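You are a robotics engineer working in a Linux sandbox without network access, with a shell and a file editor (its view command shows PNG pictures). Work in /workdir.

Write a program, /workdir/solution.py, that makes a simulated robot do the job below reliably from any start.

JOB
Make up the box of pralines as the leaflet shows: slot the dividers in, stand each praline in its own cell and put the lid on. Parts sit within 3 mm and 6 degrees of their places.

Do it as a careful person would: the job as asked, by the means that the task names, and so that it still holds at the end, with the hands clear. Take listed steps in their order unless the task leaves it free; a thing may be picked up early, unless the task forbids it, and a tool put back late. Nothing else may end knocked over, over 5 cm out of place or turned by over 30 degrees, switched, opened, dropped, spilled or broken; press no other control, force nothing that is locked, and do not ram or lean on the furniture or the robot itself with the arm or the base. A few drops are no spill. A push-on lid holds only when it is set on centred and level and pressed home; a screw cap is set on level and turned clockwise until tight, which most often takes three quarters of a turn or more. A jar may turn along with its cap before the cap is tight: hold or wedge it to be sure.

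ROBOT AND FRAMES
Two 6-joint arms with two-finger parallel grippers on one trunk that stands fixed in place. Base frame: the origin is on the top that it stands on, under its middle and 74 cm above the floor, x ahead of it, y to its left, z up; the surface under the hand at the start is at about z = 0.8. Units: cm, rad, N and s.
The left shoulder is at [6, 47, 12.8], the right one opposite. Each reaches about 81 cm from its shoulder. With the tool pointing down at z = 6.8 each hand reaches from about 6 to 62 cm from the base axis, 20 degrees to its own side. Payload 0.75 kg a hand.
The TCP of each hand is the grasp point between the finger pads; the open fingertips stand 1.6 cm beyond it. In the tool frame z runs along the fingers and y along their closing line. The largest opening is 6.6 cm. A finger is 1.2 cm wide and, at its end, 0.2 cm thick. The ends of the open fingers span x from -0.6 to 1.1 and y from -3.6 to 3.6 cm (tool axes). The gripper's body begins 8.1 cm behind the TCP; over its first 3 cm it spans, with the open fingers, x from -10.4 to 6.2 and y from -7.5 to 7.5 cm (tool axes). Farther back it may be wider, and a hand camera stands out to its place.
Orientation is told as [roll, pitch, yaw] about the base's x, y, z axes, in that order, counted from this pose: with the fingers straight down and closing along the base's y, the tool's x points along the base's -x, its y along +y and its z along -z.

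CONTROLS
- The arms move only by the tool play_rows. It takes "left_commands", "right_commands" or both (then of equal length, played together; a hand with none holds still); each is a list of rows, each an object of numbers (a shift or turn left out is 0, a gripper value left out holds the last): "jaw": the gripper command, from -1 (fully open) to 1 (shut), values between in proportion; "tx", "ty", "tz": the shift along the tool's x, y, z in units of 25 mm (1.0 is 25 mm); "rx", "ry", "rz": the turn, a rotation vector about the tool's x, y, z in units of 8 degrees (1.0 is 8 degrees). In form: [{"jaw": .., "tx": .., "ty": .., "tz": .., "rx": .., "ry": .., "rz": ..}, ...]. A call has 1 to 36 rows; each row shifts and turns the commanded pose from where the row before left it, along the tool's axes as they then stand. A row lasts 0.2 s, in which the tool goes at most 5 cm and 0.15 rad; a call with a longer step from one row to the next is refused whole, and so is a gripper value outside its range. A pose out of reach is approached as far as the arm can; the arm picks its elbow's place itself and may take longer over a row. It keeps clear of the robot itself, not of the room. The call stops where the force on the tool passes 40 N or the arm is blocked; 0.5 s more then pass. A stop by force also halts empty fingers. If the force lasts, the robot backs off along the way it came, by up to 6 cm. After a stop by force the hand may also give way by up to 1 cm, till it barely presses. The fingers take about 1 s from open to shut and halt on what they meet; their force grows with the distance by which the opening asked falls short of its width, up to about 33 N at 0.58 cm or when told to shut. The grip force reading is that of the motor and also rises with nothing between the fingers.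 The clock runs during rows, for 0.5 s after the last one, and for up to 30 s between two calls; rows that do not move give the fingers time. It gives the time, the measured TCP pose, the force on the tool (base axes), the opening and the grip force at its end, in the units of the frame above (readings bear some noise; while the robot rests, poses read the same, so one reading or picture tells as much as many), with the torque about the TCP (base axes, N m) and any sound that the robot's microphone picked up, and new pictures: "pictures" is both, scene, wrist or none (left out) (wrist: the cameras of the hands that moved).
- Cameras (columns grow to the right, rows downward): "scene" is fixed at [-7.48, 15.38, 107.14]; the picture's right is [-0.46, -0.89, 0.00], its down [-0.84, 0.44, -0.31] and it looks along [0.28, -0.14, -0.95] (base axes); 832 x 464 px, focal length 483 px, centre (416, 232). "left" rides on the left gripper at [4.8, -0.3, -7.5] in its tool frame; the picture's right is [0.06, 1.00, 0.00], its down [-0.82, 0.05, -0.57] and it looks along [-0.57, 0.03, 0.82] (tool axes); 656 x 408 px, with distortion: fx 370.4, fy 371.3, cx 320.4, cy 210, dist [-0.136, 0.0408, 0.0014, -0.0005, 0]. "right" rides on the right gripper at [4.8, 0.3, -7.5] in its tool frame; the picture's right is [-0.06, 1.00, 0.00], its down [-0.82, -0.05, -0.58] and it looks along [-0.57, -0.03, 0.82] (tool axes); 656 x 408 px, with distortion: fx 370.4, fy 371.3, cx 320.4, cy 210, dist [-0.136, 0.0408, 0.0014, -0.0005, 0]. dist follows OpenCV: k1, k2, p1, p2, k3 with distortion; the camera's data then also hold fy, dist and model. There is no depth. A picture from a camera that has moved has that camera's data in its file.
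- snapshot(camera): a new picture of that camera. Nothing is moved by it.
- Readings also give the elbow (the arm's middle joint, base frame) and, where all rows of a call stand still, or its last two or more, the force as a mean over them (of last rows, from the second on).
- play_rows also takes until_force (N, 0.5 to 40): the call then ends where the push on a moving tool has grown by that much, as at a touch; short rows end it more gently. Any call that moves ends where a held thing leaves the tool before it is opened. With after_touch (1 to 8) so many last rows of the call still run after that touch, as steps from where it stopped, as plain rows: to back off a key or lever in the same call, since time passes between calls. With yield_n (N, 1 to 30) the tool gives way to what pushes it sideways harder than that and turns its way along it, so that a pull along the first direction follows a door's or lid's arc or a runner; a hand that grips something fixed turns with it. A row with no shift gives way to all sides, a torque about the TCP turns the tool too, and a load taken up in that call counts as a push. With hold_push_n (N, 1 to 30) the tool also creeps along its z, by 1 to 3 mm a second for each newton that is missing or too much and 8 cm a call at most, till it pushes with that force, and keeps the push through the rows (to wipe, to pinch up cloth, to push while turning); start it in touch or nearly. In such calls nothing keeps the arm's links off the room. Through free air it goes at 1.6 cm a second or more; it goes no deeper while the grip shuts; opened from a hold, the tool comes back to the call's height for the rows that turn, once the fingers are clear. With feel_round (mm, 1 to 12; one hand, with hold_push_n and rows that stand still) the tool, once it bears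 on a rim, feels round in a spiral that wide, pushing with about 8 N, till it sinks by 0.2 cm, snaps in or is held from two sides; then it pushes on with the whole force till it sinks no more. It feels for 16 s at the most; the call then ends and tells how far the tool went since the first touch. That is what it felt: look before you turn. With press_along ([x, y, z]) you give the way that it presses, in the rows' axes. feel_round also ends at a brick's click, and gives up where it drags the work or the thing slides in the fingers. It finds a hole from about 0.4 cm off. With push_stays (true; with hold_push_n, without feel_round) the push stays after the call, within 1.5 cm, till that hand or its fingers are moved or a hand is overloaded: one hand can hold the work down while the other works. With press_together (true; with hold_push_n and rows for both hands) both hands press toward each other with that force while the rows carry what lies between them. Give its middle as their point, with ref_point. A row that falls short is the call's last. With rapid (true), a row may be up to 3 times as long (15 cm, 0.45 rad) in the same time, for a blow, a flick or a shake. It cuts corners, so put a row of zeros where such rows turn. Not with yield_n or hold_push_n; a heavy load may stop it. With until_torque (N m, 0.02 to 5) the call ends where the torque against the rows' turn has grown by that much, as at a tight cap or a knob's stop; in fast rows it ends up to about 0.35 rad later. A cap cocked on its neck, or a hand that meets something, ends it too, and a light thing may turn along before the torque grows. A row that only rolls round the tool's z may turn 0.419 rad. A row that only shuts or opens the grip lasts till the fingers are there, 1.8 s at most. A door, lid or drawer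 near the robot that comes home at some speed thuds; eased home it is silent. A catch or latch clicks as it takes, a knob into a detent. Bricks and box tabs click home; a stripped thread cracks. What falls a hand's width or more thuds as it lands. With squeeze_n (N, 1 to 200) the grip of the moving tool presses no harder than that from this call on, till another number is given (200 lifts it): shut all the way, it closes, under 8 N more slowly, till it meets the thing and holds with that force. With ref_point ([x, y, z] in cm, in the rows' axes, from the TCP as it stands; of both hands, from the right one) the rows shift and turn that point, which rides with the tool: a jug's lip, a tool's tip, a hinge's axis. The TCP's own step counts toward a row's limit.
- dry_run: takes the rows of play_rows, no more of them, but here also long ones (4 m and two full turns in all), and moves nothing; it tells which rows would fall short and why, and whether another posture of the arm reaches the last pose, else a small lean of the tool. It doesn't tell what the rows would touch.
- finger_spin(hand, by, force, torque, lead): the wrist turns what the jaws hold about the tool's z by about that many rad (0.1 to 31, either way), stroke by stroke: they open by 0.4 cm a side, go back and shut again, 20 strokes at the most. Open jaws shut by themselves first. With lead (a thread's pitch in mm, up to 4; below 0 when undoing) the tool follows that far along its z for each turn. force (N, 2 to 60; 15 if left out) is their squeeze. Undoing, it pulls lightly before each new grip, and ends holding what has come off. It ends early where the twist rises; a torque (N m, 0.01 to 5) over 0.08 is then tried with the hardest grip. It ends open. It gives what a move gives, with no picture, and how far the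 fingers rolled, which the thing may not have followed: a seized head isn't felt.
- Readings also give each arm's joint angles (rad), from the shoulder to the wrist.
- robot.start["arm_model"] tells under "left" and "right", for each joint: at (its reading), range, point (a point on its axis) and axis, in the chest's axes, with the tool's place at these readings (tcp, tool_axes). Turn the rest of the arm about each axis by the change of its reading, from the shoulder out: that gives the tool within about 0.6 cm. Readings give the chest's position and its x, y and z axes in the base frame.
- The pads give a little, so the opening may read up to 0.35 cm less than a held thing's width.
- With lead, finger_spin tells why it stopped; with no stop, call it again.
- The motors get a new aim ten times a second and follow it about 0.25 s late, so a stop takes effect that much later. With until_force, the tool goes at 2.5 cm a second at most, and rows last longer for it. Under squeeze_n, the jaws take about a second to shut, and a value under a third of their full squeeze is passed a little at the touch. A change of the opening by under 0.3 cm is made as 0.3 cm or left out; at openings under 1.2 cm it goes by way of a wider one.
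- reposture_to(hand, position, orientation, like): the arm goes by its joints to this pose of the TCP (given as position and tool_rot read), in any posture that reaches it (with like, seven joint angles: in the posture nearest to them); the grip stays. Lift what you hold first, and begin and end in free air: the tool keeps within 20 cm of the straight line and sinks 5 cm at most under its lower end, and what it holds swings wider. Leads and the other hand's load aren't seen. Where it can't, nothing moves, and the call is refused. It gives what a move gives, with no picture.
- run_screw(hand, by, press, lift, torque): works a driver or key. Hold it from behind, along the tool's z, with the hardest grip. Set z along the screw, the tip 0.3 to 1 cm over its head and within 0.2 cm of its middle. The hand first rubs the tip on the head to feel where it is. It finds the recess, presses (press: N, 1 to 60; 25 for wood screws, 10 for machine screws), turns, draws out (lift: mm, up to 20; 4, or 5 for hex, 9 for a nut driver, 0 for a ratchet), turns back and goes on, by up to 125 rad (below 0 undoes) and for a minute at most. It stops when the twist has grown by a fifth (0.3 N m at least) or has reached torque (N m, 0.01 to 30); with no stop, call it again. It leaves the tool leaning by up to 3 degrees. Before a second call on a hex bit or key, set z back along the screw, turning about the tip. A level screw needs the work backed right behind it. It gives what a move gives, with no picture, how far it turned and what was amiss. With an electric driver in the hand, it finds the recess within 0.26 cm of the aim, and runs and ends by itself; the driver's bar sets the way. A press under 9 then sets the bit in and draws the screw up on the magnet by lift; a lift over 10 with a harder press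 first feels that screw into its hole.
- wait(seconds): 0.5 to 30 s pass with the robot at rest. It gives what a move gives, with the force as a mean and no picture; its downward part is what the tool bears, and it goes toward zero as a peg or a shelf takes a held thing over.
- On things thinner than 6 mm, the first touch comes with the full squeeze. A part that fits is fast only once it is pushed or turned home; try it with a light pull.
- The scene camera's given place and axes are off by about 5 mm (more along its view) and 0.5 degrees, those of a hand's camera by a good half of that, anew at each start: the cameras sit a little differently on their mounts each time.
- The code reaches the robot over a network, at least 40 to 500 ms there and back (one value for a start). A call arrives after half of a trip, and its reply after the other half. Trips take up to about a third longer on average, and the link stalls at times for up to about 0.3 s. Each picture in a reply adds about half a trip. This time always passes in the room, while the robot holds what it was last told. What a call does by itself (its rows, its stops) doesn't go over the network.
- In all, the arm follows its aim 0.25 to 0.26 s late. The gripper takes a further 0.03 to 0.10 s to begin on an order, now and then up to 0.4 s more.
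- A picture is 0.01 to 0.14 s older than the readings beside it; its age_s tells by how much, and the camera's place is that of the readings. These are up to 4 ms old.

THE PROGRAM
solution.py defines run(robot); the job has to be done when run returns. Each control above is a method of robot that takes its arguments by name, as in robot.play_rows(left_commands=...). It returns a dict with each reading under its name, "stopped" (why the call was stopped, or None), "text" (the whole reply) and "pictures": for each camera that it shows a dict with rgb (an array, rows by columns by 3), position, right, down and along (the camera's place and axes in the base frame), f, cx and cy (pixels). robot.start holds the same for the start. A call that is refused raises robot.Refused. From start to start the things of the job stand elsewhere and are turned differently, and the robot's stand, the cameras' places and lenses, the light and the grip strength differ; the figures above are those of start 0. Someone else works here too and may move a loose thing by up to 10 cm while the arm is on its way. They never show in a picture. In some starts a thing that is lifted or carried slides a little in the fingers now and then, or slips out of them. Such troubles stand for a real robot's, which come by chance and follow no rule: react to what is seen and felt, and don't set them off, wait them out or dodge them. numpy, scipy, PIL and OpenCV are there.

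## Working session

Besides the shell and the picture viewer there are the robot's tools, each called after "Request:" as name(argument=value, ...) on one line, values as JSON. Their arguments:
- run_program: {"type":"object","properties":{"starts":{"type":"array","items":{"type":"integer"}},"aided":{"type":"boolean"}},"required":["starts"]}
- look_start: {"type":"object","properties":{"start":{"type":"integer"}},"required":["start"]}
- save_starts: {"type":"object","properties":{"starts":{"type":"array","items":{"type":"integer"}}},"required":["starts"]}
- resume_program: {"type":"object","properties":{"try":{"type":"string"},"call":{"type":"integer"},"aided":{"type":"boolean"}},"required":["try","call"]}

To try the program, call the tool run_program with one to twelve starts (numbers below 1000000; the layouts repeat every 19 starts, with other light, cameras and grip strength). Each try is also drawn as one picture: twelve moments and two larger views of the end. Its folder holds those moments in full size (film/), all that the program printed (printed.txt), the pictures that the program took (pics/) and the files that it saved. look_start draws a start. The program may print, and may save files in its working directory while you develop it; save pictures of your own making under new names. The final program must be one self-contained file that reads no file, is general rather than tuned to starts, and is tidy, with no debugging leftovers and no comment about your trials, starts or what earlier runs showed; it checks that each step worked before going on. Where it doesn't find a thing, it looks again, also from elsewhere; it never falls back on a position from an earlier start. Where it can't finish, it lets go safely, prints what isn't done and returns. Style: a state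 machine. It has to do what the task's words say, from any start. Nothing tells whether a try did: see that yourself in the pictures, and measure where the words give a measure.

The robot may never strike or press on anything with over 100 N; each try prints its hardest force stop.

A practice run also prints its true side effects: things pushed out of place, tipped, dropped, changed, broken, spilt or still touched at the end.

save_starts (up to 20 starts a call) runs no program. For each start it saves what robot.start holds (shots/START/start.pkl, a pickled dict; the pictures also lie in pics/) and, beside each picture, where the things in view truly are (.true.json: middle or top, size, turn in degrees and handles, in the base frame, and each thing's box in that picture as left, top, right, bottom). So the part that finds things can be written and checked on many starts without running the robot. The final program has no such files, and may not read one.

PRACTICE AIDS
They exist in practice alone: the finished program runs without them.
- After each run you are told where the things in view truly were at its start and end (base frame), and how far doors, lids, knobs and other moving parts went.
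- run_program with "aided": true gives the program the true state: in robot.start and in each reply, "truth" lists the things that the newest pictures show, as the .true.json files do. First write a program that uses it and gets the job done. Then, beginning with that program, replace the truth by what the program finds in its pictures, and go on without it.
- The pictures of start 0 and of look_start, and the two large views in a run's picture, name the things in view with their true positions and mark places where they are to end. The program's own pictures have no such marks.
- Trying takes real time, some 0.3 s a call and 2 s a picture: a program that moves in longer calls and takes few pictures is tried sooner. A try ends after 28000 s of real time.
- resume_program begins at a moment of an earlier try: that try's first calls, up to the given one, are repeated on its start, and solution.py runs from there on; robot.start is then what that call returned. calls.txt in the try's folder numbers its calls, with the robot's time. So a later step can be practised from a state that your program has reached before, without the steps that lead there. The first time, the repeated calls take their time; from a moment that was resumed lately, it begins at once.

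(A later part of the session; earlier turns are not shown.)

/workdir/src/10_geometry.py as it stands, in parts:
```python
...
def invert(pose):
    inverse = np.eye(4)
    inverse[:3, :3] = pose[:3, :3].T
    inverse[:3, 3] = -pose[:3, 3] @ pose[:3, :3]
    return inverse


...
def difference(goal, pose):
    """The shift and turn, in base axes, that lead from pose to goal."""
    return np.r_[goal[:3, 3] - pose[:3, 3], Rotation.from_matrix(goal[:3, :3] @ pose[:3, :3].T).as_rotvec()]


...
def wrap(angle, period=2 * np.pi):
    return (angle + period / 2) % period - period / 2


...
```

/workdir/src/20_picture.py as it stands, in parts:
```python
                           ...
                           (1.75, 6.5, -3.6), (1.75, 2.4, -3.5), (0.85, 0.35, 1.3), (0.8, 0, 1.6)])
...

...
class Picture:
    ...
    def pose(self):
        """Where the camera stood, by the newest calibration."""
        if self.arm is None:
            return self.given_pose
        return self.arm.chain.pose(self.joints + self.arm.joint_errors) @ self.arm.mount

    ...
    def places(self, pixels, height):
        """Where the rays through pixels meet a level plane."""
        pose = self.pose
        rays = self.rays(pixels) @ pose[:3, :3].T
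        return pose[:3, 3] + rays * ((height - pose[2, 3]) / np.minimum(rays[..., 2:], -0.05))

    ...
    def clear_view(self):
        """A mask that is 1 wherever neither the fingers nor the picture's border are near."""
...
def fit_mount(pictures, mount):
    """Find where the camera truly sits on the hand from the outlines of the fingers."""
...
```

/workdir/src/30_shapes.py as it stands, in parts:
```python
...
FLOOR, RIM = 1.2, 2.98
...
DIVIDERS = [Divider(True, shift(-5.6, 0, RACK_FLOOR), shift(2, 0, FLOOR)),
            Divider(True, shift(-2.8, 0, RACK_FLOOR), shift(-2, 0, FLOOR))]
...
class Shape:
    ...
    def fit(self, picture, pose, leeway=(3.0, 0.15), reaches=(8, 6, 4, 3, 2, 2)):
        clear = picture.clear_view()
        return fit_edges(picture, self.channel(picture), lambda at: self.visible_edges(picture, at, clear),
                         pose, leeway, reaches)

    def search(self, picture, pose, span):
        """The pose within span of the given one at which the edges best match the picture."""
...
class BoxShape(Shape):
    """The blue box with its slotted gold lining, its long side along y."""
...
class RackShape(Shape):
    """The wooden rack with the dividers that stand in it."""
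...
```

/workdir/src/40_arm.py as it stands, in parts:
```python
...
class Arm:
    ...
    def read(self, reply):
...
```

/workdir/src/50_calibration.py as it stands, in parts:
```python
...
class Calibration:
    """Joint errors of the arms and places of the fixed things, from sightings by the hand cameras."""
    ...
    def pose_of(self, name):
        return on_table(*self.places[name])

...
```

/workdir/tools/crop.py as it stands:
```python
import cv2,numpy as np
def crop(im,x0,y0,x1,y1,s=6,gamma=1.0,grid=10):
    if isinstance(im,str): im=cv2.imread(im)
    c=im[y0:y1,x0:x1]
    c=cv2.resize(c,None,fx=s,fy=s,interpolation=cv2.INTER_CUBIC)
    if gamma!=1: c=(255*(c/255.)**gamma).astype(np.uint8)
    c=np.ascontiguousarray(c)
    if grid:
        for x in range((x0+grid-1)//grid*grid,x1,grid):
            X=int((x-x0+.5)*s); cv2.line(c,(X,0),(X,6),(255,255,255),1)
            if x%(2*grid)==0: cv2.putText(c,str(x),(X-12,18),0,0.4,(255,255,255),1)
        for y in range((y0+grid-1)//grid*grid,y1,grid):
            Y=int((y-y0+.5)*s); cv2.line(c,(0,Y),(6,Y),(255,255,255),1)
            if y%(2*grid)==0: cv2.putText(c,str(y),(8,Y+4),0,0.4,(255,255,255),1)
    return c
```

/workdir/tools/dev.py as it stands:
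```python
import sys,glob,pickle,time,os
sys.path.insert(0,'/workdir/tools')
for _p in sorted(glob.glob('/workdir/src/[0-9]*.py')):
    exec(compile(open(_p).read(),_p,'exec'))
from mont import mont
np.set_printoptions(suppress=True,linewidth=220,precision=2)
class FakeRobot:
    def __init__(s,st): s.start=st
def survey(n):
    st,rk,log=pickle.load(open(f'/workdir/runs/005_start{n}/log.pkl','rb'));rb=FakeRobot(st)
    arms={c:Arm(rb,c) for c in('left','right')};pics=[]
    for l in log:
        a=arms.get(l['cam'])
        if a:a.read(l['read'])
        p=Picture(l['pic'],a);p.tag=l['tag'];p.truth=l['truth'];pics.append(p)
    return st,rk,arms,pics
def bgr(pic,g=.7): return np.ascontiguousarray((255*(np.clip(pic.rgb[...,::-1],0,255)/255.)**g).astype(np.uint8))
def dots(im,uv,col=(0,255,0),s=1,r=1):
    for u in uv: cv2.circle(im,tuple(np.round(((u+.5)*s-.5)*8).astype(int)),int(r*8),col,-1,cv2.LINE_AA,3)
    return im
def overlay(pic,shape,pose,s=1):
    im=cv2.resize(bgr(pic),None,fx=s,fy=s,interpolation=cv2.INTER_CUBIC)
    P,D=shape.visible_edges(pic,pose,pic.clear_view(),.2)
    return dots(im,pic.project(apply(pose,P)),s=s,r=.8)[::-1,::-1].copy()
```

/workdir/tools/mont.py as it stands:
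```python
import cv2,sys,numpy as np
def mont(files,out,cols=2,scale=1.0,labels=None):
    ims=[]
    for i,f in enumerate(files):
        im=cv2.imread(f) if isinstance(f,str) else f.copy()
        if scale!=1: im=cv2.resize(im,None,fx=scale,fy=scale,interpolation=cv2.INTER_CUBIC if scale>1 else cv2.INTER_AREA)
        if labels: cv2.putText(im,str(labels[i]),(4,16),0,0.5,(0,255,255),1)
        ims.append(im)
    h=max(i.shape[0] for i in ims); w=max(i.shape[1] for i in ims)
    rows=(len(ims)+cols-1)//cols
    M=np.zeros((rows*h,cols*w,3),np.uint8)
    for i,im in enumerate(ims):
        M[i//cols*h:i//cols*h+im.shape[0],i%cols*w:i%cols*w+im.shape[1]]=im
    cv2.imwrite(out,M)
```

```bash
cd /workdir; python3 - <<'E'
import re
p='src/20_picture.py';s=open(p).read()
s=s.replace('''FINGER_EDGES = np.array([[(-1.899, 0.456, -3.0), (-0.380, 0.030, 1.2)],
                         [(0.807, 0.343, 1.2), (1.485, 1.813, -2.16)],
                         [(-0.28, -0.004, 1.533), (0.28, -0.006, 1.558)]])''','''FINGER_EDGES = np.array([[(-0.380, 0.030, 1.2), (-1.899, 0.456, -3.0)],
                         [(1.485, 1.813, -2.16), (0.807, 0.343, 1.2)],
                         [(0.28, -0.006, 1.558), (-0.28, -0.004, 1.533)]])''').replace(' * FINGER_SENSE','').replace('\n\nFINGER_SENSE = 1\n','')
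open(p,'w').write(s)
E
cat >> src/30_shapes.py <<'E'


def blobs_on_table(picture, mask, height, areas):
    """Middle, yaw of the short side and area of each patch of a mask whose size on the table fits."""
    mask = cv2.morphologyEx((mask * picture.clear_view()).astype(np.uint8), cv2.MORPH_OPEN, np.ones((3, 3), np.uint8))
    mask = cv2.morphologyEx(mask, cv2.MORPH_CLOSE, np.ones((7, 7), np.uint8))
    found = []
    for contour in cv2.findContours(mask, cv2.RETR_EXTERNAL, cv2.CHAIN_APPROX_SIMPLE)[0]:
        if cv2.contourArea(contour) > 400:
            outline = picture.places(contour[:, 0], height)[:, :2].astype(np.float32)
            middle, sides, angle = cv2.minAreaRect(outline)
            area = cv2.contourArea(outline)
            if areas[0] < area < areas[1] and max(sides) < 26:
                found.append((*middle, wrap(np.radians(angle) + (sides[0] > sides[1]) * np.pi / 2, np.pi), area))
    return found


def blue_patches(picture):
    red, green, blue = np.moveaxis(picture.rgb, 2, 0)
    return blobs_on_table(picture, (blue > 1.25 * red + 4) & (blue > 1.08 * green + 2), FLOOR, (60, 340))


def wooden_patches(picture):
    red, green, blue = np.moveaxis(picture.rgb, 2, 0)
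    return blobs_on_table(picture, (red > 1.12 * green) & (red > 1.7 * blue + 5) & (green > blue), 1.5, (70, 260))
E
cat > t12.py <<'E'
exec(open('tools/dev.py').read())
for n in (20,21,24,26,27,28,31,35):
    st,rk,arms,pics=survey(n);bx=rk+[4.5,-26,0]
    for c,a in arms.items():
        P=[p for p in pics if p.arm is a][:3];a.mount=fit_mount([P[0],P[2]],a.mount)
    print(n,bx,rk)
    if n in(20,24,28):
      print(' blue',[(i,np.round(b,1).tolist()) for i,p in enumerate(pics) if p.tag in('over','scene') or i in (20,24) for b in blue_patches(p)])
      print(' wood',[(i,np.round(b,1).tolist()) for i,p in enumerate(pics) if p.tag in('over','scene','lid') or i==9 for b in wooden_patches(p)])
    cal=Calibration(list(arms.values()));cal.places['box']=np.r_[bx[:2]+[1,-1],0.02];cal.places['rack']=np.r_[rk[:2]+[.5,.5],0]
    B=BoxShape();R=RackShape(DIVIDERS);t=time.time();o=[]
    for i in (20,14,18,13,15,16,17,19,9,10,11,12,24,26,25,27,28):
        p=pics[i];name=p.tag;S=B if name=='box' else R
        g=invert(p.pose)@cal.pose_of(name);g0=g
        if i in(20,24,9,14,26): g=S.search(p,g,3 if i in (20,24) else 1.5)
        f=S.fit(p,g);d=difference(cal.pose_of(name)@invert(f.pose)@invert(p.arm.mount),p.pose@invert(p.arm.mount))
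        o.append(f'{i}:{f.share:.2f}/{f.agreeing}/{np.linalg.norm(d[:3])*10:.1f}')
        if f.share>.7 and f.agreeing>50:cal.add(name,p,f)
        if i in (18,9,28): o.append(str(cal.places['box']-np.r_[bx[:2],0]))
    print(' ',' '.join(o));print('  box',cal.places['box']-np.r_[bx[:2],0],'rack',cal.places['rack']-np.r_[rk[:2],0],'res',np.sqrt((cal.residual**2).mean(0)),round(time.time()-t,1))
E
python3 t12.py
```

```text
20 [21.  0.  0.] [16.5 26.   0. ]
 blue [(3, [22.0, 10.5, 1.5, 66.8]), (7, [20.7, 1.0, -0.0, 179.7]), (20, [24.0, 1.4, -0.0, 165.1]), (22, [24.0, 2.8, -0.0, 100.1]), (24, [21.0, 2.5, -0.0, 112.9])]
 wood [(3, [53.2, 20.5, -1.4, 86.3]), (3, [20.5, 29.8, 0.0, 80.1]), (7, [16.6, 26.7, -0.0, 167.0]), (9, [19.6, 26.4, -0.1, 188.7]), (21, [17.6, 30.3, -0.0, 118.6]), (22, [65.7, -34.2, 0.0, 102.6])]
  20:0.98/360/11.9 14:0.92/233/2.2 18:0.93/253/2.3 [ 0.65 -0.7  -0.  ] 13:0.94/180/0.3 15:0.98/163/0.8 16:0.90/193/0.4 17:0.93/182/2.1 19:0.91/236/1.1 9:0.77/313/10.9 [ 0.63 -0.53  0.  ] 10:0.76/187/1.3 11:0.74/184/0.8 12:0.75/246/0.5 24:0.96/206/23.2 26:0.90/238/4.2 25:0.95/245/1.4 27:0.97/173/0.6 28:0.94/130/1.0 [-0.11 -0.76 -0.02]
  box [-0.11 -0.76 -0.02] rack [ 0.17 -0.71 -0.02] res [0.81 0.81 0.54 0.46 0.68 0.62] 3.3
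21 [31. 10.  0.] [26.5 36.   0. ]
  20:0.97/372/9.8 14:0.95/248/1.7 18:0.92/253/1.2 [ 0.12 -0.47  0.01] 13:0.94/177/0.7 15:0.99/169/1.3 16:0.84/189/0.3 17:0.93/170/1.4 19:0.91/210/2.0 9:0.66/266/11.8 [ 0.13 -0.39  0.01] 10:0.38/83/20.6 11:0.11/28/6.0 12:0.28/83/29.3 24:0.93/156/10.8 26:0.82/203/5.7 25:0.88/218/1.5 27:0.83/150/0.9 28:0.90/128/0.9 [ 0.01 -0.08  0.01]
  box [ 0.01 -0.08  0.01] rack [0.5 0.5 0. ] res [0.89 0.8  0.58 0.47 0.89 0.65] 2.7
24 [31. -5.  0.] [26.5 21.   0. ]
 blue [(7, [31.6, -4.9, -0.0, 131.5]), (20, [31.4, -6.2, 0.0, 127.0]), (22, [33.4, -4.0, -0.0, 72.0]), (23, [30.2, -5.7, -0.0, 128.4]), (24, [30.5, -5.9, -0.1, 127.6])]
 wood [(3, [30.9, 20.5, 0.0, 74.6]), (7, [26.5, 20.5, -0.0, 170.5]), (7, [30.0, 84.2, 1.3, 114.3]), (9, [26.5, 20.0, 0.0, 159.7]), (21, [25.1, 20.9, 0.2, 106.9]), (23, [29.5, -6.3, -0.0, 78.7])]
  20:0.89/243/12.6 14:0.93/325/1.2 18:0.92/237/0.6 [-0.57 -0.19 -0.01] 13:0.96/181/0.9 15:0.98/169/0.6 16:0.94/213/0.6 17:0.94/175/1.0 19:0.91/206/0.8 9:0.68/281/11.9 [-0.51 -0.12 -0.  ] 10:0.32/58/34.6 11:0.06/14/6.0 12:0.06/19/8.6 24:0.92/170/5.3 26:0.86/227/2.1 25:0.90/231/1.0 27:0.91/154/0.3 28:0.92/156/0.7 [-0.03  0.12  0.01]
  box [-0.03  0.12  0.01] rack [0.5 0.5 0. ] res [0.53 0.38 0.38 0.46 0.38 0.67] 2.6
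26 [31. 10.  0.] [26.5 36.   0. ]
  20:0.98/289/14.1 14:0.93/323/1.4 18:0.80/253/1.7 [-0.56 -0.28 -0.01] 13:0.94/180/1.3 15:0.99/172/1.0 16:0.88/187/0.4 17:0.91/123/0.7 19:0.93/181/1.1 9:0.69/291/9.6 [-0.69 -0.19 -0.02] 10:0.21/67/66.0 11:0.05/13/4.2 12:0.13/52/13.1 24:0.94/168/15.5 26:0.84/185/1.9 25:0.89/210/1.3 27:0.86/151/0.4 28:0.90/161/0.3 [0.23 0.45 0.01]
  box [0.23 0.45 0.01] rack [0.5 0.5 0. ] res [0.58 0.76 0.42 0.48 0.3  0.3 ] 2.7
27 [31. 10.  0.] [26.5 36.   0. ]
  20:0.96/236/17.2 14:0.96/328/1.2 18:0.90/251/1.5 [-0.53 -0.14 -0.02] 13:0.96/182/1.9 15:0.96/172/0.7 16:0.94/216/0.6 17:0.91/142/0.4 19:0.87/179/1.4 9:0.68/289/7.0 [-0.54 -0.27 -0.02] 10:0.31/75/20.8 11:0.19/48/14.1 12:0.16/54/18.2 24:0.91/157/8.4 26:0.76/200/2.3 25:0.81/205/1.7 27:0.77/137/0.8 28:0.80/127/2.8 [ 0.22  0.16 -0.  ]
  box [ 0.22  0.16 -0.  ] rack [0.5 0.5 0. ] res [1.01 0.81 0.65 0.54 0.96 0.32] 2.8
28 [31. 10.  0.] [26.5 36.   0. ]
 blue [(3, [31.4, 12.9, -0.0, 86.6]), (20, [31.0, 10.8, -0.1, 165.8]), (21, [28.3, 13.7, 1.5, 94.7]), (24, [30.2, 8.4, 0.0, 128.5])]
 wood [(7, [-55.7, 26.5, 0.0, 195.5]), (7, [-17.7, 26.6, -0.0, 210.2]), (7, [-38.5, 42.1, 1.6, 127.4]), (7, [26.2, 35.8, -1.5, 162.5]), (7, [31.0, 102.6, 0.1, 177.7]), (9, [26.0, 36.3, -0.1, 157.9]), (21, [26.1, 36.6, 0.0, 136.7])]
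  20:0.95/335/17.6 14:0.96/251/4.9 18:0.95/264/1.8 [ 0.67  0.03 -0.  ] 13:0.94/163/1.3 15:0.99/156/0.6 16:0.93/182/0.4 17:0.96/174/0.3 19:0.88/175/1.5 9:0.64/270/6.7 [ 0.77 -0.16 -0.01] 10:0.65/147/11.2 11:0.30/68/5.1 12:0.55/168/4.9 24:0.87/185/12.6 26:0.84/215/1.8 25:0.89/231/1.7 27:0.91/150/0.9 28:0.89/153/0.8 [ 1.05 -0.18 -0.  ]
  box [ 1.05 -0.18 -0.  ] rack [0.5 0.5 0. ] res [0.51 0.63 0.45 0.43 0.56 0.3 ] 2.8
31 [31. 10.  0.] [26.5 36.   0. ]
  20:0.91/325/14.6 14:0.95/280/1.8 18:0.92/253/0.6 [ 0.32 -0.12 -0.  ] 13:0.95/170/0.7 15:0.98/162/0.9 16:0.85/183/0.3 17:0.92/175/1.6 19:0.77/161/1.4 9:0.63/270/7.0 [ 0.4  -0.16  0.  ] 10:0.70/145/14.8 11:0.63/118/14.9 12:0.34/109/14.9 24:0.91/162/6.6 26:0.77/196/1.1 25:0.82/203/1.3 27:0.76/135/0.8 28:0.80/139/2.6 [ 0.45 -0.09  0.  ]
  box [ 0.45 -0.09  0.  ] rack [0.5 0.5 0. ] res [0.67 0.76 0.47 0.42 0.63 0.36] 2.7
35 [31. 10.  0.] [26.5 36.   0. ]
  20:0.96/357/14.7 14:0.93/242/1.3 18:0.90/249/1.9 [ 0.35 -0.12 -0.01] 13:0.94/173/0.7 15:0.96/159/0.8 16:0.85/187/0.7 17:0.90/170/0.7 19:0.85/193/1.0 9:0.70/299/6.3 [ 0.37 -0.12 -0.  ] 10:0.73/172/1.2 11:0.71/152/0.5 12:0.76/261/0.8 24:0.90/159/5.1 26:0.82/192/1.8 25:0.82/205/0.9 27:0.78/133/0.5 28:0.80/133/0.7 [0.67 0.07 0.  ]
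  box [0.67 0.07 0.  ] rack [ 0.41 -0.04  0.  ] res [0.47 0.47 0.53 0.52 0.55 0.51] 3.5
```

```bash
cd /workdir; cat > t13.py <<'E'
exec(open('tools/dev.py').read())
st,rk,arms,pics=survey(35);bx=rk+[4.5,-26,0]
for c,a in arms.items():
    P=[p for p in pics if p.arm is a][:3];a.mount=fit_mount([P[0],P[2]],a.mount)
cal=Calibration(list(arms.values()));cal.places['box']=np.r_[bx[:2],0.0];cal.places['rack']=np.r_[rk[:2],0]
B=BoxShape();R=RackShape(DIVIDERS);ims=[]
for i in (20,14,18,9,10,11,12):
    p=pics[i];name=p.tag;S=B if name=='box' else R
    g=invert(p.pose)@cal.pose_of(name)
    if i in(20,9,14): g=S.search(p,g,2)
    f=S.fit(p,g);cal.add(name,p,f)
    if name=='rack':
        ims.append(overlay(p,S,f.pose,2))
mont([ims[0][120:740,300:1150],ims[1][150:816,250:1100]],'v/a.png',cols=2)
from crop import crop
mont([crop(bgr(pics[9])[::-1,::-1],170,100,490,330,4,grid=0),crop(bgr(pics[11])[::-1,::-1],300,170,620,408,4,grid=0)],'v/b.png',cols=1)
E
python3 t13.py
```

```text
(no output)
```

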